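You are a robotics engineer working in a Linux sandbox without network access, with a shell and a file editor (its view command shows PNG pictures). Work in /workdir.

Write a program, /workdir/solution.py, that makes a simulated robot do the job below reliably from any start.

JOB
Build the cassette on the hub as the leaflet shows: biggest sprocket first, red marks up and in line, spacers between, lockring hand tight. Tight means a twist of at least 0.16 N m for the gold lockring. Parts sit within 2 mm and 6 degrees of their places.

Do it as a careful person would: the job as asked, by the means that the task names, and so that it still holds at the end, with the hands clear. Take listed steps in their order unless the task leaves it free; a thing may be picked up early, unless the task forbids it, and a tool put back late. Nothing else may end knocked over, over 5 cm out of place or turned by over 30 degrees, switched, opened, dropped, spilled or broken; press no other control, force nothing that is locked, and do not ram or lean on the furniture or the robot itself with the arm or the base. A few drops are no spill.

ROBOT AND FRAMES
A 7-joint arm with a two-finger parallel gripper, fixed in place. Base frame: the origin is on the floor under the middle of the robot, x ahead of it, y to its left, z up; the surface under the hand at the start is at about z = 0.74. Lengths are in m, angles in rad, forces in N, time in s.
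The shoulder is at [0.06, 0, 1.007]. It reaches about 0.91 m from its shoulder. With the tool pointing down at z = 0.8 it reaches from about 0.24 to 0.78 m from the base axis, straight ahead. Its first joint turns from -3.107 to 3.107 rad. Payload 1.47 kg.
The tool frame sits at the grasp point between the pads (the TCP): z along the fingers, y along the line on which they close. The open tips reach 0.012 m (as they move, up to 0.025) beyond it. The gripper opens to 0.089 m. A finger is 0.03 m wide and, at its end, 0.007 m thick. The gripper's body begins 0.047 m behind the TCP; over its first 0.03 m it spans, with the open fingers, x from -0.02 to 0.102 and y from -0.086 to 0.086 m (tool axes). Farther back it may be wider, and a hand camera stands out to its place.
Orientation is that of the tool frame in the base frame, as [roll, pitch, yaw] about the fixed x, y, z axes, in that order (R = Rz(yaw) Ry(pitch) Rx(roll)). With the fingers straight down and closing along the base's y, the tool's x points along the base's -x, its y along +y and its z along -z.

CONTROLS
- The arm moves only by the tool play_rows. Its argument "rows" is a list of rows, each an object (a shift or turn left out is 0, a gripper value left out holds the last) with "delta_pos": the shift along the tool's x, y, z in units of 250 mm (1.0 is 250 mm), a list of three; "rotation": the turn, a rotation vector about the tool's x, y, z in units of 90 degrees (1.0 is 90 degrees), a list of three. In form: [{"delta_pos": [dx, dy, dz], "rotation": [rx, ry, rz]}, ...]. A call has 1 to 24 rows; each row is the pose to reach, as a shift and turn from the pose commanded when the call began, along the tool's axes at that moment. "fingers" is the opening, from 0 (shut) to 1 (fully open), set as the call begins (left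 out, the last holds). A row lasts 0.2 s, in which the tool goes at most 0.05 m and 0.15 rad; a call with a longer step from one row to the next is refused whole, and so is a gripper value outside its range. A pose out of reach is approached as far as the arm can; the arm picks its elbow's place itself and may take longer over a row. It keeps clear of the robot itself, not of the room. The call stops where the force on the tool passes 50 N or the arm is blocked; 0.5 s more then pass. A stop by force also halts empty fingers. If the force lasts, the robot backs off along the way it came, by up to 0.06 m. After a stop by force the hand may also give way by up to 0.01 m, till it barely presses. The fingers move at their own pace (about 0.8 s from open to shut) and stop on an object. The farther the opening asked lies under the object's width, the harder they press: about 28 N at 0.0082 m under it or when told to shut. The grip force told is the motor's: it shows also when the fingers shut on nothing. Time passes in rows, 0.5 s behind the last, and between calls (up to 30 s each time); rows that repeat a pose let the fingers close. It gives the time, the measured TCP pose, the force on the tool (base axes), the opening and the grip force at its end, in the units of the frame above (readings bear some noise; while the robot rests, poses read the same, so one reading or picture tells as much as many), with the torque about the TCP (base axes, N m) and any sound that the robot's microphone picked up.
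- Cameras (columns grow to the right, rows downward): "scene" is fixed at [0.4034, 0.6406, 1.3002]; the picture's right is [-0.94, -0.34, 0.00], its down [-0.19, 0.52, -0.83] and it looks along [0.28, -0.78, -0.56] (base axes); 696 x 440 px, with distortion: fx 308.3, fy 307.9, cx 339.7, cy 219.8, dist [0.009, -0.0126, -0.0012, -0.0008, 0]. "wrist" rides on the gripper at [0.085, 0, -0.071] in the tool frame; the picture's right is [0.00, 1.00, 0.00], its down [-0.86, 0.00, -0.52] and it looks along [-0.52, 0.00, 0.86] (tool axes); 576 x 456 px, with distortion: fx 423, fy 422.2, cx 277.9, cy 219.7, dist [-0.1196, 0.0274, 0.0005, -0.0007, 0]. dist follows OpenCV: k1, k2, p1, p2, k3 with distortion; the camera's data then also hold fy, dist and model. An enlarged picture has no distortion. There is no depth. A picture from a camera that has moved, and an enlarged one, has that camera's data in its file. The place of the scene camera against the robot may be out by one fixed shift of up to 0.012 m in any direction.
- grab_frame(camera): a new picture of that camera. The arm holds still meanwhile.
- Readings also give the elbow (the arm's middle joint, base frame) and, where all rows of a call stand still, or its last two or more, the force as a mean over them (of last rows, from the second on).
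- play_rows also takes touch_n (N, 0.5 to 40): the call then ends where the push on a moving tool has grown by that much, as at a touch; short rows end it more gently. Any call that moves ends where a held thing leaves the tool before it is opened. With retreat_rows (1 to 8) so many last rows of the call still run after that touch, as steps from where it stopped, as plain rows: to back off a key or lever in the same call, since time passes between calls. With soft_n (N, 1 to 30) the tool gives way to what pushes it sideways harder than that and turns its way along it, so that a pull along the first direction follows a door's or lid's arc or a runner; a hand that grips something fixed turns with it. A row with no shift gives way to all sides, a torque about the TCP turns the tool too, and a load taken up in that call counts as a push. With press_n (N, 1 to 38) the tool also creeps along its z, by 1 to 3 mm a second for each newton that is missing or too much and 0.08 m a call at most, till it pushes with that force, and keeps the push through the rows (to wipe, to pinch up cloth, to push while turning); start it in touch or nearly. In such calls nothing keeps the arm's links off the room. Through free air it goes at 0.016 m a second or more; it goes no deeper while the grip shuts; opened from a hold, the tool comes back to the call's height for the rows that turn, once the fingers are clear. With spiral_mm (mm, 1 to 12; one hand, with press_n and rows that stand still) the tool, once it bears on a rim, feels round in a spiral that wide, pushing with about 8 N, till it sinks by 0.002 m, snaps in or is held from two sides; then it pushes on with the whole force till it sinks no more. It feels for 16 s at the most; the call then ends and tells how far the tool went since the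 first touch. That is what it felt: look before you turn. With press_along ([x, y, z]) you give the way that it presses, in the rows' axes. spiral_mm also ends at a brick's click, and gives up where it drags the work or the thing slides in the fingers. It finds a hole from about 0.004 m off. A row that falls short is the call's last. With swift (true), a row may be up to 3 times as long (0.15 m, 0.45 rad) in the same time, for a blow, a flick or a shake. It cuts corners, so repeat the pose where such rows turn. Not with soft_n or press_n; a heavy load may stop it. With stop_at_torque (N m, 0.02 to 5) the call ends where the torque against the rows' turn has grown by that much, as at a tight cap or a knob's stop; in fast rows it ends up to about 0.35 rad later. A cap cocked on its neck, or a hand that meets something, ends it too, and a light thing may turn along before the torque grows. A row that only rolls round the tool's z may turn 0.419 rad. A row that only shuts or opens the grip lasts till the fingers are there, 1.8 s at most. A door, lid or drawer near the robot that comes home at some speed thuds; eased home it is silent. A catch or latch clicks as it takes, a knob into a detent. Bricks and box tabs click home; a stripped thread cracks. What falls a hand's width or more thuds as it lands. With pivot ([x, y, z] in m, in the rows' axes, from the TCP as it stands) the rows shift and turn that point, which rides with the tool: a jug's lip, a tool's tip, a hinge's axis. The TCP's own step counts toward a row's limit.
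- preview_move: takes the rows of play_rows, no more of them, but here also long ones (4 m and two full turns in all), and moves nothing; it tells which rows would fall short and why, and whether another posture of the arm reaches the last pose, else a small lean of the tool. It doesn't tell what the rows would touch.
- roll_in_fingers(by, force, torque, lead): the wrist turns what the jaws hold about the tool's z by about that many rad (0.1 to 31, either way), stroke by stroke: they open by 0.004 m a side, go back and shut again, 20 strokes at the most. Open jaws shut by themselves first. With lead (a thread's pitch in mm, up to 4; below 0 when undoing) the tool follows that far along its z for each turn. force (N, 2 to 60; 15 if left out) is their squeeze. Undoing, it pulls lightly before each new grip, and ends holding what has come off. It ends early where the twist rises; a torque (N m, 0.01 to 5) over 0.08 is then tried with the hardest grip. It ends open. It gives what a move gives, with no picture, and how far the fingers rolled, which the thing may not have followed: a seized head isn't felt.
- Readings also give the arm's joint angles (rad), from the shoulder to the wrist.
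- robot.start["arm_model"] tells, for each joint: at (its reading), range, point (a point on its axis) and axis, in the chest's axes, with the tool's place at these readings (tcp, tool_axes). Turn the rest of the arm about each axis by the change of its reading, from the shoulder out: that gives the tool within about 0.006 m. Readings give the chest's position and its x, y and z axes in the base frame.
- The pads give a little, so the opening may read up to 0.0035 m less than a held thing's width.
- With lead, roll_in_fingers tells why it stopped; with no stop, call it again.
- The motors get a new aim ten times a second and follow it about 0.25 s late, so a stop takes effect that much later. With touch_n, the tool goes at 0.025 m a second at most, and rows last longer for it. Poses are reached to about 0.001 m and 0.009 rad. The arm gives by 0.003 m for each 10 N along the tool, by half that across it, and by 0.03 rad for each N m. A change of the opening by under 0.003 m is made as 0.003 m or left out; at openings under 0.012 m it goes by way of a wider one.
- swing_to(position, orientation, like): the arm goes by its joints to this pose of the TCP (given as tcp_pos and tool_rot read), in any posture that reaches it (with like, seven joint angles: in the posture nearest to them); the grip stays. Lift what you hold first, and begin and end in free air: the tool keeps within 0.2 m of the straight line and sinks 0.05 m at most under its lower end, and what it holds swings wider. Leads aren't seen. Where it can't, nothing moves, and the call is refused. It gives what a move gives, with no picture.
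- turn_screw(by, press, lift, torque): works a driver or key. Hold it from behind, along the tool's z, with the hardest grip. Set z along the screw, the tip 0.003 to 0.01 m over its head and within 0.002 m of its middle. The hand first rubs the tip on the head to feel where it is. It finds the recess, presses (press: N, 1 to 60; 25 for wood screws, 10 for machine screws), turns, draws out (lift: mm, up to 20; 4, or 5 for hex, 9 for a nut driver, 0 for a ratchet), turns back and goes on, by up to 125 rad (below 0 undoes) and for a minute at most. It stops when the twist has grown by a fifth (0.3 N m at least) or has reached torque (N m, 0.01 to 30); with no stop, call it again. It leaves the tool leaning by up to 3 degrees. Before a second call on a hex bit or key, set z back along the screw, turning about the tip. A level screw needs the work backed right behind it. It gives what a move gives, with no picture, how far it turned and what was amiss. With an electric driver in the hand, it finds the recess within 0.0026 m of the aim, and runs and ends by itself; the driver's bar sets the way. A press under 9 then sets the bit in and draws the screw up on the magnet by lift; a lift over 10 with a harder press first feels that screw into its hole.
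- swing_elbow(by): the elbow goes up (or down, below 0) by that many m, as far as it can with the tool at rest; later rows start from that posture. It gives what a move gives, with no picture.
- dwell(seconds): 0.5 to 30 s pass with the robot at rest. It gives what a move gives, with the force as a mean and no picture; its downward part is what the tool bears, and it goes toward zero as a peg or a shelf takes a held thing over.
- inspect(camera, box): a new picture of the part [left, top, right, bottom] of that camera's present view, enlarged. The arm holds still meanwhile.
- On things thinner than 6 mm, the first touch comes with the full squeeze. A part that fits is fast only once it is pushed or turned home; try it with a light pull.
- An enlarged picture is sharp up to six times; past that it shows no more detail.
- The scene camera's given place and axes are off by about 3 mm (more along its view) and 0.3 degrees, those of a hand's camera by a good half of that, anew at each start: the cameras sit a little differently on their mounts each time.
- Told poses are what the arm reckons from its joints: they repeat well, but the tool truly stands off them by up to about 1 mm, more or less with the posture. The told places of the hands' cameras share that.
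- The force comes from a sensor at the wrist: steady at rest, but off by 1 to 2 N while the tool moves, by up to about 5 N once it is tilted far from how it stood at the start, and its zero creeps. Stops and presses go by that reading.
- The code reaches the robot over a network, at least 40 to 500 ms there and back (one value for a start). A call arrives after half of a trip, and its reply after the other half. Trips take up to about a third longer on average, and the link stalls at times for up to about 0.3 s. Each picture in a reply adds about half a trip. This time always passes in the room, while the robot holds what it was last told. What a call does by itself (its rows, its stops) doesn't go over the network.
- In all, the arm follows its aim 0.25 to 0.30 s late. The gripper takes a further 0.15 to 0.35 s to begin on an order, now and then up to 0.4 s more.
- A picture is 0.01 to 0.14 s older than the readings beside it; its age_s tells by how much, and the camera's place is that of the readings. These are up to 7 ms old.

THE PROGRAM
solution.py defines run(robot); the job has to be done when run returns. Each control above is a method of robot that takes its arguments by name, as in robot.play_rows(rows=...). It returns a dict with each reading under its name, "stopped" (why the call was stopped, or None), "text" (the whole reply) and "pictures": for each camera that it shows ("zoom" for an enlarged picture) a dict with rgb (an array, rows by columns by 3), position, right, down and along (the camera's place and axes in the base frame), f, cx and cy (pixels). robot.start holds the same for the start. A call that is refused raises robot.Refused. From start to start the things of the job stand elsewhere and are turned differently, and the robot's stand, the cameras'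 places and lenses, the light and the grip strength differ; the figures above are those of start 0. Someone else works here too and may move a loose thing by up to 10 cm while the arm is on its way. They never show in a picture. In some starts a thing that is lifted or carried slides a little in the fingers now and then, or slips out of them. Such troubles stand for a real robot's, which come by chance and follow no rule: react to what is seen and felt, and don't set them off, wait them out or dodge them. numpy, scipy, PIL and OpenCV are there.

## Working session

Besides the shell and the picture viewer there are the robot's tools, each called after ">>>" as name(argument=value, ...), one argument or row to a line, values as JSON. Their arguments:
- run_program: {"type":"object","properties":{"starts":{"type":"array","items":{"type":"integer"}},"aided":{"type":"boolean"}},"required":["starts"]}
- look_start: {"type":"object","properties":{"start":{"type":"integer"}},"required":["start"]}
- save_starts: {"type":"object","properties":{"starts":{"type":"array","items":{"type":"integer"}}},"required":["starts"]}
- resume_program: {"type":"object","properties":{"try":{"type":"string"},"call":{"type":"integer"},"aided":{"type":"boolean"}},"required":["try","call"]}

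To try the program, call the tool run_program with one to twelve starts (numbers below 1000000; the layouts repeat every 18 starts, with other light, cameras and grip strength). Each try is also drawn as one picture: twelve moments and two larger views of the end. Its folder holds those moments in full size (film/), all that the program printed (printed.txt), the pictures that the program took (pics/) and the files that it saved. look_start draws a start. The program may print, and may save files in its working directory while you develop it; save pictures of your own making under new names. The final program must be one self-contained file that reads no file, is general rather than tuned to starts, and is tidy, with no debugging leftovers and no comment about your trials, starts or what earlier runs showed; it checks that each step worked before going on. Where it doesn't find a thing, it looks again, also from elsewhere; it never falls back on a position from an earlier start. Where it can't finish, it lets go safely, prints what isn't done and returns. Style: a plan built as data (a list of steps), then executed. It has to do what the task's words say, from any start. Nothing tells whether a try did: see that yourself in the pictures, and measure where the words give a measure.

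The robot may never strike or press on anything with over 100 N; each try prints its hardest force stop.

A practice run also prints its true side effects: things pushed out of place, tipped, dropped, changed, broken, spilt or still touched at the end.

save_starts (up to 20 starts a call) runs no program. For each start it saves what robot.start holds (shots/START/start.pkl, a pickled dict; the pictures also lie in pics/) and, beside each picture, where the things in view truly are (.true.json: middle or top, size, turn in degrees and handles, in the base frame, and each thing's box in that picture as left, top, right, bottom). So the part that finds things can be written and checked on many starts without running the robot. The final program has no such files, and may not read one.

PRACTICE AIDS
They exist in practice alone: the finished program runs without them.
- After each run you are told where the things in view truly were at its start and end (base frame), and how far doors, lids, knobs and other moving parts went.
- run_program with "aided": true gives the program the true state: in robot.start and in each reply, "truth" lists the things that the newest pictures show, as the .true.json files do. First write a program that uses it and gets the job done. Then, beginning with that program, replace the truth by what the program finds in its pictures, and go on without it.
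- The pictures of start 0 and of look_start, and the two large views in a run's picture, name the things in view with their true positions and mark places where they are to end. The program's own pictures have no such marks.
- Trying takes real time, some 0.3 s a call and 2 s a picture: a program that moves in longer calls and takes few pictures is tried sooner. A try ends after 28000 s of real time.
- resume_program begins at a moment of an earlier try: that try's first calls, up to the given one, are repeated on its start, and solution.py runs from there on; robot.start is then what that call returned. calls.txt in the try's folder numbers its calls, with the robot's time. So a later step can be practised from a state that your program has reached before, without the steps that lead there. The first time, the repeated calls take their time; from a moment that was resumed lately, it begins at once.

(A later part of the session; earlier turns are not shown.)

```bash
cd /workdir/my; cat src/a_geometry.py src/dbg.py src/b_shapes.py
```

```text
"""Builds the cassette on the hub: sprockets from big to small, spacers between, then the lockring."""
from collections import Counter
from dataclasses import dataclass
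from functools import lru_cache
from itertools import combinations, product

import cv2
import numpy as np
from scipy.fft import fft2, ifft2, next_fast_len
from scipy.spatial.transform import Rotation

MM = 0.001
UP = np.array([0.0, 0.0, 1.0])

SHOULDER = np.array([0.06, 0.0, 1.007])
LONGEST_STRETCH = 0.63
WRIST_LIMIT = 2.6
TRAVEL_HEIGHT = 0.912
ARM_GIVE = 0.3 * MM                         # per newton
LEANS = np.radians([0, 10, 16, 22, 27])
STEEP_LEANS = np.radians([38, 49])          # to get at a part that has fallen
CAMERA_PLACE = np.array([0.0849, 0.0002, -0.0707])
CAMERA_AXES = np.array([[0.0, 1.0, 0.0], [-0.856, 0.0, -0.517], [-0.517, 0.0, 0.856]])
FINGER_COLOUR = np.array([0.368, 0.336, 0.296])     # shares of red, green and blue in average light
PAST_THE_LOAD = np.array([-0.27, 0.0, 1.0])     # a line of sight, in the tool's axes, that no held part blocks
CELL = 1.0 * MM                             # of the maps in which parts are searched for

BENCH_HEIGHT = 0.739
BOARD_HEIGHT = 0.748
CHAIN_PITCH = 12.7 * MM
SPACER_RADII = (17.5 * MM, 20.9 * MM)
SPACER_THICKNESS = 2.36 * MM
LOCKRING_RADII = (11.7 * MM, 20.0 * MM)
FLANGE_RADIUS = 29 * MM
FLANGE_DEPTH = 35.2 * MM
THREAD_LEAD = 1.06 * MM / (2 * np.pi)       # per radian
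THREAD_START = 14.5 * MM                    # the lockring's top over the hub's rim where its thread catches
THREAD_END = 8.0 * MM                       # and where it is home
TURNING_BITE = 4.6 * MM                     # how far the finger tips reach below its top while they turn it
SNUG, HAND_TIGHT = 0.16, 0.24               # N m

FULL_SQUEEZE = 12 * MM                      # how far under a part's width the jaws are told to close
GENTLE_SQUEEZE = 4 * MM                     # more would pop a part out that only the very tips hold
ATTEMPTS, PATIENCE = 12, 360.0              # how often, and for how many seconds, a step is tried
WIGGLES = [(5, 0.4 * MM, 0.026), (5, 0.8 * MM, 0.04), (7, 0.9 * MM, 0.04), (8, 1.4 * MM, 0.05)]     # push, sway, turn


class Setback(Exception):
    """An attempt went wrong; the step can be tried again."""


# ---------------------------------------------------------------- geometry

def wrap(angle):
    return (angle + np.pi) % (2 * np.pi) - np.pi


def unit(v):
    return v / np.maximum(np.linalg.norm(v, axis=-1, keepdims=True), 1e-12)


def turn_z(angle):
    return Rotation.from_euler("z", angle).as_matrix()


def turn_y(angle):
    return Rotation.from_euler("y", angle).as_matrix()


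def pointing_down(heading, lean=0.0):
    """Tool axes with the fingers down, their tips leaning toward the camera's side."""
    return turn_z(heading) @ turn_y(lean) @ np.diag([-1.0, 1.0, -1.0])


def azimuth(point):
    return np.arctan2(point[1] - SHOULDER[1], point[0] - SHOULDER[0])


def wrist_angle(point, heading):
    """About what the last joint reads with the tool pointing down at this point."""
    return wrap(azimuth(point) - heading - np.pi)


def heading_for(point, wrist):
    return azimuth(point) - wrist - np.pi


def stretch(tool):
    """How far from the shoulder the wrist's centre has to be for this tool pose."""
    along = tool.R[:, 2]
    flange = tool.p - 0.247 * along - SHOULDER
    return float(np.linalg.norm(flange - 0.076 * unit(flange - (flange @ along) * along)))


def strain(tool):
    """Zero for a tool pose that the arm reaches with ease; grows quickly beyond that."""
    wrist = wrist_angle(tool.p, tool.heading)
    return 2000 * max(stretch(tool) - LONGEST_STRETCH, 0) + 200 * max(abs(wrist) - WRIST_LIMIT, 0)


def level_distance(a, b):
    return float(np.linalg.norm(a[:2] - b[:2]))


def ring_points(radius, z=0.0, count=36):
    angles = np.linspace(0, 2 * np.pi, count, endpoint=False)
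    return np.c_[radius * np.cos(angles), radius * np.sin(angles), np.full(count, z)]


class Pose:
    """A rigid placement: position p and axes R."""

    def __init__(self, p=(0.0, 0.0, 0.0), R=None):
        self.p = np.array(p, float)
        self.R = np.eye(3) if R is None else np.array(R, float)

    def __matmul__(self, other):
        return Pose(self.p + self.R @ other.p, self.R @ other.R)

    def inverse(self):
        return Pose(-self.R.T @ self.p, self.R.T)

    def apply(self, points):
        return points @ self.R.T + self.p

    def nudged(self, step):
        """Shifted by step[:3] and turned about its own origin by the rotation vector step[3:]."""
        return Pose(self.p + step[:3], Rotation.from_rotvec(step[3:]).as_matrix() @ self.R)

    def offset_from(self, other):
        return np.r_[self.p - other.p, Rotation.from_matrix(self.R @ other.R.T).as_rotvec()]

    def raised(self, height):
        return Pose(self.p + height * UP, self.R)

    def at_height(self, z):
        return self.raised(z - self.p[2])

    def spun(self, angle):
        return Pose(self.p, self.R @ turn_z(angle))

    @property
    def yaw(self):
        return np.arctan2(self.R[1, 0], self.R[0, 0])

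    @property
    def heading(self):
        """The yaw of a tool that points down."""
        return wrap(self.yaw + np.pi)

    @property
    def lean(self):
        """The lean of a tool that points down."""
        return np.arcsin(self.R[2, 0])

    @property
    def tilt(self):
        return np.arccos(np.clip(self.R[2, 2], -1.0, 1.0))


NOMINAL_MOUNT = Pose(CAMERA_PLACE, unit(CAMERA_AXES).T)


import pickle  # DBG
np.set_printoptions(suppress=True, precision=2, linewidth=200)  # DBG
LOG = open("log.txt", "w")  # DBG
def log(*a): print(*a, file=LOG, flush=True)  # DBG
def fmt(P): return f"{P.p*1000} yaw {np.degrees(P.yaw):.1f} tilt {np.degrees(P.R[:2,2])}"  # DBG
def dbg_note(s):  # DBG
    known = ('clock','tcp_pos','tool_rot','force:','torque','gripper_width','grasp_force','joint angles','elbow','joints allow','chest')  # DBG
    ex = [x for x in s.reply['text'].split('\n') if not x.startswith(known)]  # DBG
    if ex and s.reply is not s.robot.start: log('   note:', [x[:200] for x in ex])  # DBG
def show(s, tag):  # DBG
    l = s.reply  # DBG
    log(' ', tag, 't', l['clock'], 'p', s.tool.p*1000, 'err', s.tool.offset_from(s.aim)*1000, 'F', l['force'], 'T', l['torque'], 'w', l['gripper_width'], 'g', l['grasp_force'], 'q', np.array(l['joint angles'])[[2,6]])  # DBG


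# ---------------------------------------------------------------- shapes of the parts

class Outline:
    """Edge samples of a thing in its own frame.

    `faces` is, for an edge that shows from one side only, the direction of that side, else zero.
    """

    def __init__(self, points, tangents, faces=None):
        self.points, self.tangents = points, tangents
        self.faces = np.zeros_like(points) if faces is None else faces

    def __add__(self, other):
        return Outline(np.vstack([self.points, other.points]), np.vstack([self.tangents, other.tangents]),
                       np.vstack([self.faces, other.faces]))

    def seen_from(self, side):
        """The same edges, showing only to eyes on their right (side 1) or left (side -1)."""
        return Outline(self.points, self.tangents, side * np.cross(self.tangents, UP))

    def lowered(self, depth):
        return Outline(self.points - depth * UP, self.tangents, self.faces)

    def only(self, keep):
        return Outline(self.points[keep], self.tangents[keep], self.faces[keep])

    def in_view(self, view, pose):
        """The edge samples that the view can show, with their pixels and edge normals there."""
        points = pose.apply(self.points)
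        pixels = view.project(points)
        along = unit(view.project(points + 1e-5 * self.tangents @ pose.R.T) - pixels)
        facing = ((self.faces @ pose.R.T) * unit(view.camera.p - points)).sum(axis=1)
        keep = view.contains(pixels) & ((facing > 0.05) | ~self.faces.any(axis=1))
        return self.points[keep], pixels[keep], np.c_[along[:, 1], -along[:, 0]][keep]


def path_outline(corners, spacing):
    """Evenly spaced samples along a polyline."""
    steps = np.diff(corners, axis=0)
    ends = np.cumsum(np.linalg.norm(steps, axis=1))
    count = max(int(round(ends[-1] / spacing)), 1)
    at = (np.arange(count) + 0.5) * ends[-1] / count
    index = np.searchsorted(ends, at)
    tangents = unit(steps[index])
    return Outline(corners[index + 1] - tangents * (ends[index] - at)[:, None], tangents)


def polar_outline(angles, radii, z, spacing):
    return path_outline(np.c_[radii * np.cos(angles), radii * np.sin(angles), np.full(len(angles), z)], spacing)


def circle_outline(radius, z=0.0, spacing=0.8 * MM):
    return polar_outline(np.linspace(0, 2 * np.pi, 181), radius, z, spacing)


def spline_outline(inner, outer, half_width, marked_half_width, z=0.0):
    """Nine splines: at the inner radius around every 40 degrees, widest at the red mark."""
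    degrees = np.arange(0.0, 360.1, 0.2)
    off_middle = abs((degrees + 20) % 40 - 20)
    limit = np.where(abs(wrap(np.radians(degrees))) < np.radians(20), marked_half_width, half_width)
    return polar_outline(np.radians(degrees), np.where(off_middle < limit, inner, outer), z, 0.55 * MM)


def finger_outline():
    """Straight silhouette edges of the fully open fingers, in the tool frame."""
    lines = [((-11, 44.4, 11.0), (12, 44.4, 11.0)), ((-14.5, 44.4, 7), (-14.5, 44.4, -16)),
             ((16, 47.5, 9.3), (16, 50.5, 9.3)), ((16, 51.1, 8), (16, 51.1, -2)),
             ((16, 51.9, -7), (16, 51.9, -18))]
    pieces = [path_outline(np.array(line) * [1, side, 1] * MM, 0.7 * MM) for line in lines for side in (-1, 1)]
    return sum(pieces[1:], pieces[0])


def tip_reach(opening):
    """How far the finger tips stand beyond the TCP at this opening."""
    return np.sqrt((54.7 * MM) ** 2 - (opening / 2 - 9.4 * MM) ** 2) - 29.4 * MM


def hand_points(opening):
    """Points on the underside of the fingers, their links and the camera, in the tool frame."""
    finger = [(0, 0), (0, 7), (10, 7), (20, 7.5), (30, 8), (40, 18), (50, 32), (59, 41), (90, 41), (15, 0), (30, 0)]
    points = [(x * MM, side * (opening / 2 + out * MM), tip_reach(opening) - up * MM)
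              for up, out in finger for x in (-15, -7, 0, 7, 15) for side in (-1, 1)]
    body = [(x, -47) for x in (-20, 20, 40, 60, 80, 102)] + [(102, -70), (102, -95), (-40, -80), (-45, -120)]
    return np.array(points + [(x * MM, y * MM, z * MM) for x, z in body for y in range(-60, 61, 10)])


def clearance(points, posts):
    """The least distance from the points to upright posts, given as rows of x, y, top height and radius."""
    aside = np.linalg.norm(points[:, None, :2] - posts[:, :2], axis=2) - posts[:, 3]
    return float(np.maximum(aside, points[:, None, 2] - posts[:, 2]).min())


@dataclass(frozen=True, eq=False)
class Part:
    """A kind of part. Its origin is the middle of its top face; x points to its red mark, if any."""

    name: str
    outline: Outline        # all its edges, for measuring
    template: Outline       # its plainest edges, for searching
    least_score: float      # how well the template has to match
    least_share: float      # how much of the outline has to match
    waits_at: float         # height of its top as it is laid out
    thickness: float = 0.0
    width: float = 0.0      # what the gripper reads on it
    bite: float = 0.0       # how far the finger tips reach below its top
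    weight: float = 0.0     # N, roughly
    teeth: int = 0

    def contact(self, place, heading):
        """How far off its middle, along the heading, the jaws meet the part: they close on the nearest teeth."""
        if not self.teeth:
            return 0.0
        return -self.width / 2 * np.sin(wrap(self.teeth * (place.yaw - heading - np.pi / 2)) / self.teeth)

    def slant(self, place, heading):
        """How far below its middle one of the jaws meets a tilted part."""
        return self.width / 2 * abs(place.R[:, 2] @ turn_z(heading)[:, 1])

    def lies_flat(self, place):
        """Whether it lies so close to the bench or a board that the finger tips can't reach below it."""
        return self.thickness < self.bite and place.tilt < 0.15 and place.p[2] < BOARD_HEIGHT + 10 * MM

    def grip(self, place, heading, lean):
        """The tool pose that holds the part where it lies. A leaning hand grips near its low corner."""
        corner, full_lean = (-13 * MM, 0.1) if self.lies_flat(place) else (-11 * MM, 0.35)
        axes, leaning = pointing_down(heading, lean), min(lean / full_lean, 1.0)
        spot = place.apply(np.array([*(turn_z(heading - place.yaw)[:2, 0] * leaning * self.contact(place, heading)), 0]))
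        spot -= (self.bite + self.slant(place, heading)) * UP
        return Pose(spot - axes @ [corner * leaning, 0.0, tip_reach(self.width)], axes)

    def overhang(self, held):
        """How far the fingers' lowest corner stands below the part's top, given its pose in the tool frame."""
        corners = [(x, y * self.width / 2, tip_reach(self.width)) for x in (-15 * MM, 15 * MM) for y in (-1, 1)]
        return -held.inverse().apply(np.array(corners))[:, 2].min()


def sprocket(teeth):
    pitch_radius = CHAIN_PITCH / 2 / np.sin(np.pi / teeth)
    angles = np.linspace(0, 2 * np.pi, 100 * teeth + 1)
    phase = abs((angles * teeth / (2 * np.pi) + 0.5) % 1 - 0.5)
    height = np.interp(phase, [0, 0.062, 0.11, 0.158, 0.2, 0.24, 0.3, 0.39, 0.5],
                       [2.0, 1.97, 1.18, 0.09, -1.09, -2.01, -2.92, -3.62, -3.86]) * MM
    rim = polar_outline(angles, pitch_radius + height, 0.0, 1.0 * MM)
    bore = spline_outline(16.26 * MM, 17.45 * MM, 8.1, 13.3)
    return Part(f"{teeth}-tooth sprocket", rim + bore, rim, 0.66, 0.6, 0.7765, thickness=1.8 * MM,
                width=2 * pitch_radius + 1.7 * MM, bite=(4.3 if teeth > 11 else 3.7) * MM, weight=0.002 * teeth ** 2,
                teeth=teeth)


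def spacer():
    inner, outer = (circle_outline(r) for r in SPACER_RADII)
    walls = inner.lowered(SPACER_THICKNESS).seen_from(-1) + outer.lowered(SPACER_THICKNESS).seen_from(1)
    return Part("spacer", inner + outer + walls, inner + outer, 0.66, 0.56, 0.771, thickness=SPACER_THICKNESS,
                width=41.3 * MM, bite=5.0 * MM)


def lockring():
    inner, outer = LOCKRING_RADII
    chamfer = 0.65 * MM
    edges = (circle_outline(inner, -chamfer) + circle_outline(inner + chamfer)
             + circle_outline(outer, -chamfer) + circle_outline(outer - chamfer))
    return Part("lockring", edges, circle_outline(inner + 0.2 * MM) + circle_outline(outer), 0.7, 0.54, 0.7595,
                thickness=12 * MM, width=39.1 * MM, bite=7.0 * MM, weight=0.4)


def hub():
    """Its origin is the middle of the freehub's rim; the axle stands out above it."""
    edges = (circle_outline(5 * MM, 12 * MM) + circle_outline(7.5 * MM, 8 * MM) + circle_outline(8.5 * MM, 7 * MM)
             + circle_outline(15.07 * MM) + spline_outline(15.52 * MM, 16.32 * MM, 12.5, 17.4)
             + spline_outline(16.02 * MM, 17.25 * MM, 9.8, 14.8, -0.9 * MM))
    template = (circle_outline(5 * MM, 12 * MM, 0.4 * MM) + circle_outline(8.5 * MM, 7 * MM, 0.7 * MM)
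                + circle_outline(15.1 * MM, 0.0, 1.2 * MM) + circle_outline(FLANGE_RADIUS, -FLANGE_DEPTH, 1.5 * MM))
    return Part("hub", edges, template, 0.4, 0.5, 0.857)


SPROCKETS = [sprocket(teeth) for teeth in (21, 19, 17, 16, 15, 14, 13, 12, 11)]
SPACER, LOCKRING, HUB = spacer(), lockring(), hub()
STACKING_ORDER = [part for wheel in SPROCKETS for part in (SPACER, wheel)][1:] + [LOCKRING]
```

```bash
cd /workdir/my; cat src/c_vision.py
```

```text
# ---------------------------------------------------------------- seeing

def sample(image, pixels):
    """Bilinear values of an image at an array of (column, row) places of shape (m, n, 2)."""
    pixels = pixels.astype(np.float32)
    return cv2.remap(image, pixels[..., 0], pixels[..., 1], cv2.INTER_LINEAR, borderMode=cv2.BORDER_REPLICATE)


def edge_directions(image):
    """Doubled-angle edge directions: of about unit length on edges and zero elsewhere."""
    gx, gy = (cv2.Sobel(image, cv2.CV_32F, *order) / 8 for order in ((1, 0), (0, 1)))
    weight = 1 / ((gx * gx + gy * gy).sum(axis=2) + 25)
    return np.dstack([(gx * gx - gy * gy).sum(axis=2) * weight, 2 * (gx * gy).sum(axis=2) * weight])


class View:
    """A hand-camera picture, placed in the base frame through the calibrated mount."""

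    def __init__(self, picture, mount, balance=1.0):
        self.rgb, self.balance = picture["rgb"], balance
        axes = np.array([picture["right"], picture["down"], picture["along"]], float).T
        told = Pose(picture["position"], Rotation.from_matrix(axes).as_matrix())
        self.tool = told @ NOMINAL_MOUNT.inverse()
        self.camera = self.tool @ mount
        self.focal = np.array([picture["f"], picture.get("fy", picture["f"])], float)
        self.centre = np.array([picture["cx"], picture["cy"]], float)
        self.dist = np.array(picture.get("dist", np.zeros(5)), float)
        self.size = np.array(self.rgb.shape[1::-1])
        self._smooth, self._directions = {}, {}

    def project(self, points):
        local = (points - self.camera.p) @ self.camera.R
        xy = local[..., :2] / np.maximum(local[..., 2:], 1e-3)
        k1, k2, p1, p2, k3 = self.dist
        x, y = xy[..., 0], xy[..., 1]
        r2 = np.minimum(x * x + y * y, 1.5)
        gain = 1 + r2 * (k1 + r2 * (k2 + r2 * k3))
        xy = np.stack([x * gain + 2 * p1 * x * y + p2 * (r2 + 2 * x * x),
                       y * gain + 2 * p2 * x * y + p1 * (r2 + 2 * y * y)], axis=-1)
        return xy * self.focal + self.centre

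    def contains(self, pixels, margin=2):
        return ((pixels >= margin) & (pixels <= self.size - 1 - margin)).all(axis=-1)

    def in_line(self, point, other):
        """Whether two points show at about the same place."""
        return np.linalg.norm(self.project(point) - self.project(other)) < 10 * MM * self.pixels_per_metre(point)

    def pixels_per_metre(self, point):
        return self.focal[0] / max((point - self.camera.p) @ self.camera.R[:, 2], 0.02)

    def middle_at(self, z):
        """Where the camera's axis meets the level plane at height z."""
        along = self.camera.R[:, 2]
        return self.camera.p + along * (z - self.camera.p[2]) / along[2]

    def smooth(self, sigma):
        """The picture blurred, on a scale that evens out contrast between dark and bright."""
        sigma = round(sigma, 1)
        if sigma not in self._smooth:
            self._smooth[sigma] = cv2.GaussianBlur(np.sqrt(self.rgb.astype(np.float32) + 20) * 20, (0, 0), sigma)
        return self._smooth[sigma]

    def agreement(self, outline, pose, sigma=1.2):
        """How well the picture's edges run along an outline: up to 1."""
        if sigma not in self._directions:
            self._directions[sigma] = edge_directions(self.smooth(sigma) * max(sigma, 1.0))
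        _, pixels, normals = outline.in_view(self, pose)
        if len(pixels) < 20:
            return 0.0
        doubled = np.c_[normals[:, 0] ** 2 - normals[:, 1] ** 2, 2 * normals[:, 0] * normals[:, 1]]
        return float((sample(self._directions[sigma], pixels[None])[0] * doubled).sum(axis=1).mean())

    def colours(self, points):
        """Shares of red, green and blue at base-frame points, as three rows."""
        rgb = (sample(self.rgb, self.project(points)[None])[0] + 5.0) * self.balance
        return (rgb / rgb.sum(axis=1, keepdims=True)).T

    def redness(self, points):
        red, green, blue = self.colours(points)
        return red - 2 * green + blue


@lru_cache(maxsize=16)
def template_spectra(outline, yaw, size):
    """For each level of a turned outline, its height and the spectrum that correlates an edge map with it."""
    points = outline.points @ turn_z(yaw).T
    votes = -np.exp(2j * (np.arctan2(outline.tangents[:, 1], outline.tangents[:, 0]) + yaw)) / len(points)
    cells, levels = np.round(points[:, :2] / CELL).astype(int), np.round(points[:, 2] / (3 * MM))
    layers = []
    for level in np.unique(levels):
        on, kernel = levels == level, np.zeros((size, size), np.complex64)
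        np.add.at(kernel, (cells[on, 1], cells[on, 0]), votes[on])
        layers.append((points[on, 2].mean(), fft2(kernel).conj()))
    return layers


class EdgeMap:
    """A view's edges as they would lie on planes parallel to a frame's xy plane, for template search."""

    def __init__(self, view, frame, half_span):
        self.view, self.frame = view, frame
        size = next_fast_len(int(2 * half_span / CELL), real=True)
        self.steps = (np.arange(size) - size / 2) * CELL
        self._spectra = {}

    def spectrum(self, rise):
        key = round(rise / MM)
        if key not in self._spectra:
            x, y = np.meshgrid(self.steps, self.steps)
            pixels = self.view.project(self.frame.apply(np.dstack([x, y, np.full_like(x, rise)])))
            blur = max(0.5 * CELL * self.view.pixels_per_metre(self.frame.raised(rise).p), 0.5)
            flat = cv2.GaussianBlur(sample(self.view.smooth(blur), pixels), (0, 0), 0.7)
            field = edge_directions(flat) * self.view.contains(pixels)[..., None]
            self._spectra[key] = fft2(field[..., 0] + 1j * field[..., 1])
        return self._spectra[key]

    def match(self, outline, rise, yaw):
        """For each cell, how well the outline fits with its origin there."""
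        layers = template_spectra(outline, yaw, len(self.steps))
        return ifft2(sum(self.spectrum(rise + height) * spectrum for height, spectrum in layers)).real

    def detect(self, part, rise=0.0, lenience=0.0, most=24):
        """(score, pose) of all that looks like the part with its top this far over the frame's plane."""
        yaws = np.arange(8) * np.pi / 4 / part.teeth if part.teeth else [0.0]
        scores = np.array([self.match(part.template, rise, yaw) for yaw in yaws])
        best, found = scores.max(axis=0), []
        for _ in range(most):
            row, column = np.unravel_index(best.argmax(), best.shape)
            if best[row, column] < part.least_score - lenience:
                break
            pose = self.frame @ Pose([*self.steps[[column, row]], rise], turn_z(yaws[scores[:, row, column].argmax()]))
            if has_colour_of(part, self.view, pose):
                found.append((float(best[row, column]), pose))
            cv2.circle(best, (int(column), int(row)), 12, 0.0, -1)
        return found


def has_colour_of(part, view, pose):
    """Spacers are blue, the lockring is golden and the hub stands on a blue plate."""
    if part is SPACER:
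        red, _, blue = view.colours(pose.apply(ring_points(np.mean(SPACER_RADII))))
        return np.median(blue - red) > 0.05
    if part is LOCKRING:
        return np.median(view.redness(pose.apply(ring_points(np.mean(LOCKRING_RADII))))) < -0.055
    if part is HUB:
        red, _, blue = view.colours(pose.at_height(BENCH_HEIGHT + 5 * MM).apply(ring_points(35 * MM)))
        return np.mean(blue - red > 0.04) > 0.3
    return True


def turned_to_mark(part, view, pose):
    """The pose spun so that x points to the red mark, else to the widest spline; and whether the mark shows."""
    if part is HUB:
        turns = np.radians(np.arange(0, 360, 4))
        mark = np.c_[np.full(6, 16.2), np.zeros(6), np.linspace(-30, -8, 6)] * MM
    elif part.teeth:
        turns = np.arange(part.teeth) * 2 * np.pi / part.teeth
        mark = np.c_[np.linspace(17.2, min(20.5, part.width / MM / 2 - 4.6), 6), np.zeros((6, 2))] * MM
    else:
        return pose, True
    red = np.array([view.redness(pose.spun(turn).apply(mark)).mean() for turn in turns])
    if part is HUB:
        red *= [pose.spun(turn).R[:, 0] @ (view.camera.p - pose.p) > 16 * MM for turn in turns]
        red = (np.roll(red, 2) + np.roll(red, 1) + red + np.roll(red, -1) + np.roll(red, -2)) / 5
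    if red.max() - np.median(red) > 0.08:
        return pose.spun(turns[red.argmax()]), True
    return max((pose.spun(turn) for turn in turns), key=lambda spun: view.agreement(part.outline, spun)), False


def nearest_edges(view, pixels, normals, reach):
    """For each pixel, the signed distance along its normal to the best edge, and that edge's strength."""
    step = max(0.5, reach / 12)
    offsets = np.arange(-np.ceil(reach / step) - 2, np.ceil(reach / step) + 3) * step
    profile = sample(view.smooth(max(0.8, reach / 5)), pixels[:, None] + offsets[:, None] * normals[:, None])
    slope = np.linalg.norm(profile[:, 2:] - profile[:, :-2], axis=2) / (2 * step) * max(1.0, reach / 4)
    before, middle, after = slope[:, :-2], slope[:, 1:-1], slope[:, 2:]
    offsets = offsets[2:-2]
    merit = np.sqrt(middle) * np.exp(-(offsets / reach) ** 2) * ((middle >= before) & (middle >= after))
    at = np.arange(len(pixels)), merit.argmax(axis=1)
    bend = np.minimum(before[at] - 2 * middle[at] + after[at], -1e-6)
    distance = offsets[at[1]] + step * np.clip((before[at] - after[at]) / (2 * bend), -0.5, 0.5)
    return distance, np.where(merit[at] > 0, middle[at], 0.0)


def fit_outline(views, outline, start, leeway, reaches=(1.0, 0.7, 0.5, 0.35, 0.25, 0.25), prior=None):
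    """Pull a pose onto the pictures' edges; returns it with the share of its outline that matches.

    leeway is the expected spread about the prior (three shifts, three turns); reaches are in mm.
    """
    pose, prior, share = start, prior or start, 0.0
    stiffness = np.diag(1 / np.asarray(leeway, float) ** 2)
    for reach in reaches:
        matches = []
        for view in views:
            points, pixels, normals = outline.in_view(view, pose)
            if len(points) < 20:
                return pose, 0.0
            scale = view.pixels_per_metre(pose.p)
            window = max(reach * MM * scale, 1.5)
            distance, strength = nearest_edges(view, pixels, normals, window)
            matches.append((view, points, pixels + distance[:, None] * normals, normals,
                            np.clip((strength - 1.5) / 2.5, 0, 1), window, scale))
        for _ in range(4):
            hessian, gradient, shares = stiffness.copy(), stiffness @ prior.offset_from(pose), []
            for view, points, edges, normals, trust, window, scale in matches:
                world = pose.apply(points)
                pixels = view.project(world)
                error = ((edges - pixels) * normals).sum(axis=1)
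                by_shift = np.stack([((view.project(world + 1e-5 * axis) - pixels) * normals).sum(axis=1) / 1e-5
                                     for axis in np.eye(3)], axis=1)
                jacobian = np.c_[by_shift, np.cross(world - pose.p, by_shift)]
                weight = trust / (1 + (error / (0.3 * window)) ** 2) ** 2 / window ** 2
                hessian += jacobian.T @ (jacobian * weight[:, None])
                gradient += jacobian.T @ (error * weight)
                shares.append(np.mean(trust * (abs(error) < max(0.13 * MM * scale, 0.7))))
            pose, share = pose.nudged(np.linalg.solve(hessian, gradient)), float(np.mean(shares))
    return pose, share


def measure(views, part, guess, tilt_leeway=0.002, shifts=((0, 0, 0),)):
    """The best fit of a part near a guess, started at each of the shifts (mm), and its matching share."""
    spin = 0.05 if part.teeth or part is HUB else 1e-4
    leeway = [3 * MM] * 3 + [tilt_leeway] * 2 + [spin]
    fits = [fit_outline(views, part.outline, Pose(guess.p + np.array(shift) * MM, guess.R), leeway,
                        reaches=reaches, prior=guess)
            for shift in shifts for reaches in ((0.7, 0.5, 0.35, 0.25, 0.25), (2, 1.5, 1, 0.7, 0.5, 0.35, 0.25, 0.25))]
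    return max(fits, key=lambda fit: fit[1])


def along_sight(view, point, distances):
    """Shifts (mm) along the line of sight to a point: where one picture leaves the most doubt."""
    return [distance * unit(point - view.camera.p) for distance in distances]


def locate(views, part, guess, radius, rises=(-4, 0, 4), tilt_leeway=0.03, steepest=0.35, lenience=0.12, others=()):
    """The part's pose within a radius of a guess, or None if it doesn't show there.

    It is tried at these rises (mm) over the guess, and at ever greater tilts until it fits well.
    What shows at the other places given is passed over.
    """
    view = views[0]

    def eligible(start):
        return (level_distance(start.p, guess.p) < radius and has_colour_of(part, view, start)
                and not any(view.in_line(start.p, other) for other in others))

    def promise(entry):
        return entry[0] + sum(other.agreement(part.template, entry[1], 2.0) for other in views[1:])

    pose, share = measure(views, part, guess, tilt_leeway)
    share *= eligible(pose)
    for ring, tilt in enumerate(np.arange(0.0, steepest, 0.17)):
        found = []
        for axis in ring_points(tilt, count=min(6 * ring, 18) or 1):
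            edges = EdgeMap(view, guess.nudged(np.r_[0.0, 0.0, 0.0, axis]), radius + part.width / 2 + 5 * MM)
            found += [entry for rise in rises for entry in edges.detect(part, rise * MM, 0.42, most=5)
                      if eligible(entry[1])]
        starts = [turned_to_mark(part, view, start)[0] for _, start in sorted(found, key=promise)[-4:]]
        fits = [measure(views, part, start, 0.08 if tilt else tilt_leeway, along_sight(view, start.p, (-1.5, 0, 1.5)))
                for start in starts]
        fit, fit_share = max((fit for fit in fits if eligible(fit[0])), key=lambda fit: fit[1], default=(None, 0.0))
        if fit_share > share + min(0.35 * tilt, 0.12):      # a ring fits a mirrored tilt about as well as its own
            pose, share = fit, fit_share
        if share > part.least_share + (0.15 if part.teeth else 0.06):
            break
    pose, marked = max((turned_to_mark(part, other, pose) for other in views), key=lambda turned: turned[1])
    log('   locate', part.name, fmt(pose), 'share %.2f' % share, marked, 'shift', (pose.p - guess.p) * 1000, 'level %.2f' % tilt)  # DBG
    return pose if share > part.least_share - (lenience if marked else -0.1) else None


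def measure_hub(view, guess, lenience=0.0):
    """The hub's upright pose within a few millimetres of a guess, or None if it doesn't show there."""
    pose, share = measure([view], HUB, guess)
    if share < HUB.least_share + 0.12:
        pose, share = measure([view], HUB, guess, shifts=list(product((-1.5, 0, 1.5), (-1.5, 0, 1.5), (-2, 0, 2))))
    log('   hub', fmt(pose), 'share %.2f' % share, 'moved', (pose.p - guess.p) * 1000)  # DBG
    return Pose(pose.p, turn_z(pose.yaw)) if share > HUB.least_share - lenience else None


def hub_drift(view, hub, ring):
    """How far to the picture's side of its known place the hub shows through a held ring; None if it's unclear."""
    eye, points = ring.inverse().apply(view.camera.p), (ring.inverse() @ hub).apply(HUB.outline.points)
    crossing = eye + (points - eye) * eye[2] / (eye[2] - points[:, 2:])
    visible = HUB.outline.only(np.linalg.norm(crossing, axis=1) < 14.8 * MM)
    fits = [fit_outline([view], visible, Pose(hub.p + np.array([x, y, 0]) * MM, hub.R), [2 * MM] * 2 + [1e-4] * 4,
                        reaches=(0.7, 0.5, 0.35, 0.25, 0.25), prior=hub) for x, y in product((-0.8, 0, 0.8), repeat=2)]
    pose, share = max(fits, key=lambda fit: fit[1])
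    side = unit(view.camera.R[:, 0] * [1, 1, 0])
    log('   drift', (pose.p - hub.p) * 1000, 'side', side * (side @ (pose.p - hub.p)) * 1000, 'share %.2f' % share)  # DBG
    return side * (side @ (pose.p - hub.p)) if share > 0.42 else None


def measure_on_hub(view, part, hub, seat):
    """A sprocket's best fit on the hub's axis, from its seat upward, and its matching share."""
    places = [hub.raised(height) for height in np.arange(seat - 2 * MM, 8 * MM, 0.5 * MM)]
    guess = max(places, key=lambda place: view.agreement(part.template, place))
    return measure([view], part, guess, shifts=[(0, 0, rise) for rise in (-1, 0, 1)])


def spacer_shows(view, hub, seat):
    """Whether a blue ring lies round the hub on the camera's side, anywhere from its seat upward."""
    ring = ring_points(np.mean(SPACER_RADII))
    near = ring[unit(ring)[:, :2] @ unit((view.camera.p - hub.p)[:2]) > 0.5]
    colours = [view.colours(near + hub.raised(height).p) for height in np.arange(seat, 0.0, 1 * MM)]
    log('   blue', np.array([np.mean(blue - red > 0.05) for red, _, blue in colours])[::3])  # DBG
    return any(np.mean(blue - red > 0.05) > 0.6 for red, _, blue in colours)


def rim_is_covered(view, hub):
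    """Whether something blue lies across the hub's rim."""
    red, _, blue = view.colours(hub.apply(ring_points(15 * MM, count=72)))
    log('   rim blue %.2f' % np.mean(blue - red > 0.12))  # DBG
    return np.mean(blue - red > 0.12) > 0.08


def colour_balance(picture):
    """Gains for red, green and blue that take out the colour cast, judged by the fully open fingers."""
    view = View(picture, NOMINAL_MOUNT)
    pads = np.array(list(product(range(-10, 11, 2), (-44.4, 44.4), range(-14, 5, 2)))) * MM
    return FINGER_COLOUR / np.median(view.colours(view.tool.apply(pads)), axis=1)


def calibrate_mount(pictures):
    """The camera's true mount, from where the fully open fingers show; and how well they match."""
    views = [View(picture, NOMINAL_MOUNT) for picture in pictures]
    for view in views:
        view.camera = NOMINAL_MOUNT
    fits = [fit_outline(views, finger_outline(), Pose(depth * MM * NOMINAL_MOUNT.R[:, 2]), [3 * MM] * 3 + [0.003] * 3,
                        reaches=(3, 2, 1.2, 0.8, 0.5, 0.4, 0.4), prior=Pose()) for depth in (-6, -3, 0, 3, 6)]
    fingers, share = max(fits, key=lambda fit: fit[1])
    return fingers.inverse() @ NOMINAL_MOUNT, share
```

```bash
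cd /workdir/my; cat src/d_arm.py
```

```text
# ---------------------------------------------------------------- the arm

class Arm:
    """Moves the tool to poses in the base frame, keeping track of the pose last commanded."""

    def __init__(self, robot):
        self.robot = robot
        self.mount, self.balance = NOMINAL_MOUNT, 1.0
        self.note(robot.start)
        self.aim = self.tool

    def note(self, reply):
        self.tool = Pose(reply["tcp_pos"], Rotation.from_euler("xyz", reply["tool_rot"]).as_matrix())
        self.force, self.torque = np.array(reply["force"]), np.array(reply["torque"])
        self.opening, self.squeeze = reply["gripper_width"], reply["grasp_force"]
        self.joints, self.clock = reply["joint angles"], reply["clock"]
        self.reply = reply  # DBG
        dbg_note(self)  # DBG

    def play(self, poses, **options):
        """Runs through the poses, one row each; returns whether the tool got to the last."""
        rows = []
        for pose in poses:
            step = self.aim.inverse() @ pose
            rows.append({"delta_pos": (step.p / 0.25).tolist(),
                         "rotation": (Rotation.from_matrix(step.R).as_rotvec() / (np.pi / 2)).tolist()})
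        reply = self.robot.play_rows(rows=rows, **options)
        self.note(reply)
        miss = self.tool.offset_from(poses[-1])
        on_line = np.linalg.norm(miss[:2]) < 3 * MM and np.linalg.norm(miss[3:]) < 0.03
        cut_short = bool(reply["stopped"]) or "out of reach" in reply["text"]
        if "press_n" in options and not cut_short:
            self.aim = poses[-1].at_height(self.tool.p[2] - ARM_GIVE * max(self.force[2], 0.0))
        elif not cut_short:
            self.aim = poses[-1]
        elif on_line and "now the measured one" not in reply["text"]:
            self.aim = poses[-1].at_height(self.tool.p[2])
        else:
            self.aim = self.tool
        if "left the tool" in reply["text"]:
            show(self, 'SLIPPED')  # DBG
            raise Setback("it slipped out of the fingers")
        arrived = on_line and abs(miss[2]) < 4 * MM and not cut_short
        if not arrived and "press_n" not in options and "touch_n" not in options: log("   not arrived", miss * 1000, reply["stopped"])  # DBG
        return arrived

    def follow(self, poses, settle=0, **options):
        poses = poses + poses[-1:] * settle
        return all(self.play(poses[i:i + 24], **options) for i in range(0, len(poses), 24))

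    def move(self, *targets, step=0.04, settle=0, **options):
        """Goes straight to each target in turn."""
        poses, start = [], self.aim
        for target in targets:
            poses += straight_path(start, target, step)
            start = target
        return self.follow(poses, settle, **options)

    def travel(self, target):
        """Goes to a pose by way of the travel height; a shoulder that has wound itself up is unwound once."""
        arrived = self.follow(route(self.aim, target), settle=2)
        if not arrived or abs(self.joints[0]) > 2.6 or abs(self.joints[2]) > 1.6:
            log('   unwinding', self.joints)  # DBG
            self.rise()
            self.swing(resting_pose(self.aim))
            arrived = self.follow(route(self.aim, target), settle=2)
        if arrived:
            self.catch_up()
        return arrived

    def rise(self):
        """Goes up and in, to where it can swing freely."""
        if self.aim.p[2] < 1.0:
            self.follow(route(self.aim, resting_pose(self.aim)), settle=1)

    def catch_up(self):
        """At rest in free air, corrects the commanded pose by any miss that isn't mere scatter; tells if it did."""
        miss = self.tool.offset_from(self.aim)
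        off = abs(miss) > [0.55 * MM, 0.55 * MM, 0.7 * MM, 0.008, 0.008, 0.008]
        self.aim = self.aim.nudged(miss * off)
        return off.any()

    def park(self, target, step=0.01):
        """Goes to a pose in free air and corrects until the readings agree with it."""
        for _ in range(3):
            if not self.move(target, step=step, settle=1):
                return False
            if not self.catch_up():
                break
        return True

    def swing(self, target):
        """Goes by the joints to a pose high in free air; returns whether it could."""
        posture = [azimuth(target.p), 0.1, 0.0, 1.8, 0.0, 1.2, wrist_angle(target.p, target.heading)]
        try:
            self.note(self.robot.swing_to(position=target.p.tolist(), like=[float(q) for q in posture],
                                          orientation=Rotation.from_matrix(target.R).as_euler("xyz").tolist()))
        except self.robot.Refused:
            return False
        arrived = np.linalg.norm(self.tool.p - target.p) < 3 * MM
        self.aim = target if arrived else self.tool
        return arrived

    def set_opening(self, opening):
        self.play([self.aim], fingers=float(np.clip((opening + 1 * MM) / 0.09, 0.0, 1.0)))

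    def twist_about(self, point):
        """The torque on the tool about the upright axis through a point."""
        return self.torque[2] + np.cross(self.tool.p - point, self.force)[2]

    def picture(self):
        return self.robot.grab_frame(camera="wrist")["pictures"]["wrist"]

    def look(self):
        return View(self.picture(), self.mount, self.balance)


def straight_path(start, end, step):
    way = end.offset_from(start)
    count = int(np.ceil(max(np.linalg.norm(way[:3]) / step, np.linalg.norm(way[3:]) / 0.14, 1e-6)))
    return [start.nudged(way * (i + 1) / count) for i in range(count)]


def level_path(start, end):
    """Tool poses along a line, with the wrist angle and the lean changing evenly."""
    first, last = (np.array([*pose.p, wrist_angle(pose.p, pose.heading), pose.lean]) for pose in (start, end))
    turn = abs(last - first)[3:].sum() + abs(wrap(azimuth(end.p) - azimuth(start.p)))
    count = int(np.ceil(max(np.linalg.norm(end.p - start.p) / 0.04, turn / 0.13, 1e-6)))
    return [Pose(at[:3], pointing_down(heading_for(at[:3], at[3]), at[4]))
            for at in np.linspace(first, last, count + 1)[1:]]


def route(start, end):
    """Tool poses up to the travel height, across, and down."""
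    over_start, over_end = (pose.at_height(max(pose.p[2], TRAVEL_HEIGHT)) for pose in (start, end))
    corners = [start, over_start, *level_path(over_start, over_end), end]
    return [pose for pair in zip(corners, corners[1:]) for pose in straight_path(*pair, 0.045)]


def resting_pose(tool):
    """A pose high over the bench, in the same direction from the shoulder and with the same heading."""
    return Pose(SHOULDER + 0.55 * turn_z(azimuth(tool.p))[:, 0], pointing_down(tool.heading))


def viewpoint(angle, radius):
    """A tool pose from which the camera surveys the bench at this azimuth and distance from the shoulder."""
    reach = min(radius, 0.56)
    outward = turn_y(-np.arctan2(radius - reach, 0.35))
    place = SHOULDER + reach * turn_z(angle)[:, 0]
    return Pose(place, turn_z(angle) @ outward @ pointing_down(-np.pi / 2, 0.26)).at_height(1.06)


def overhead(camera):
    """The tool pose that puts the camera at this place, looking straight down."""
    axes = pointing_down(heading_for(camera, 0.0), 0.54)
    return Pose(camera - axes @ CAMERA_PLACE, axes)
```

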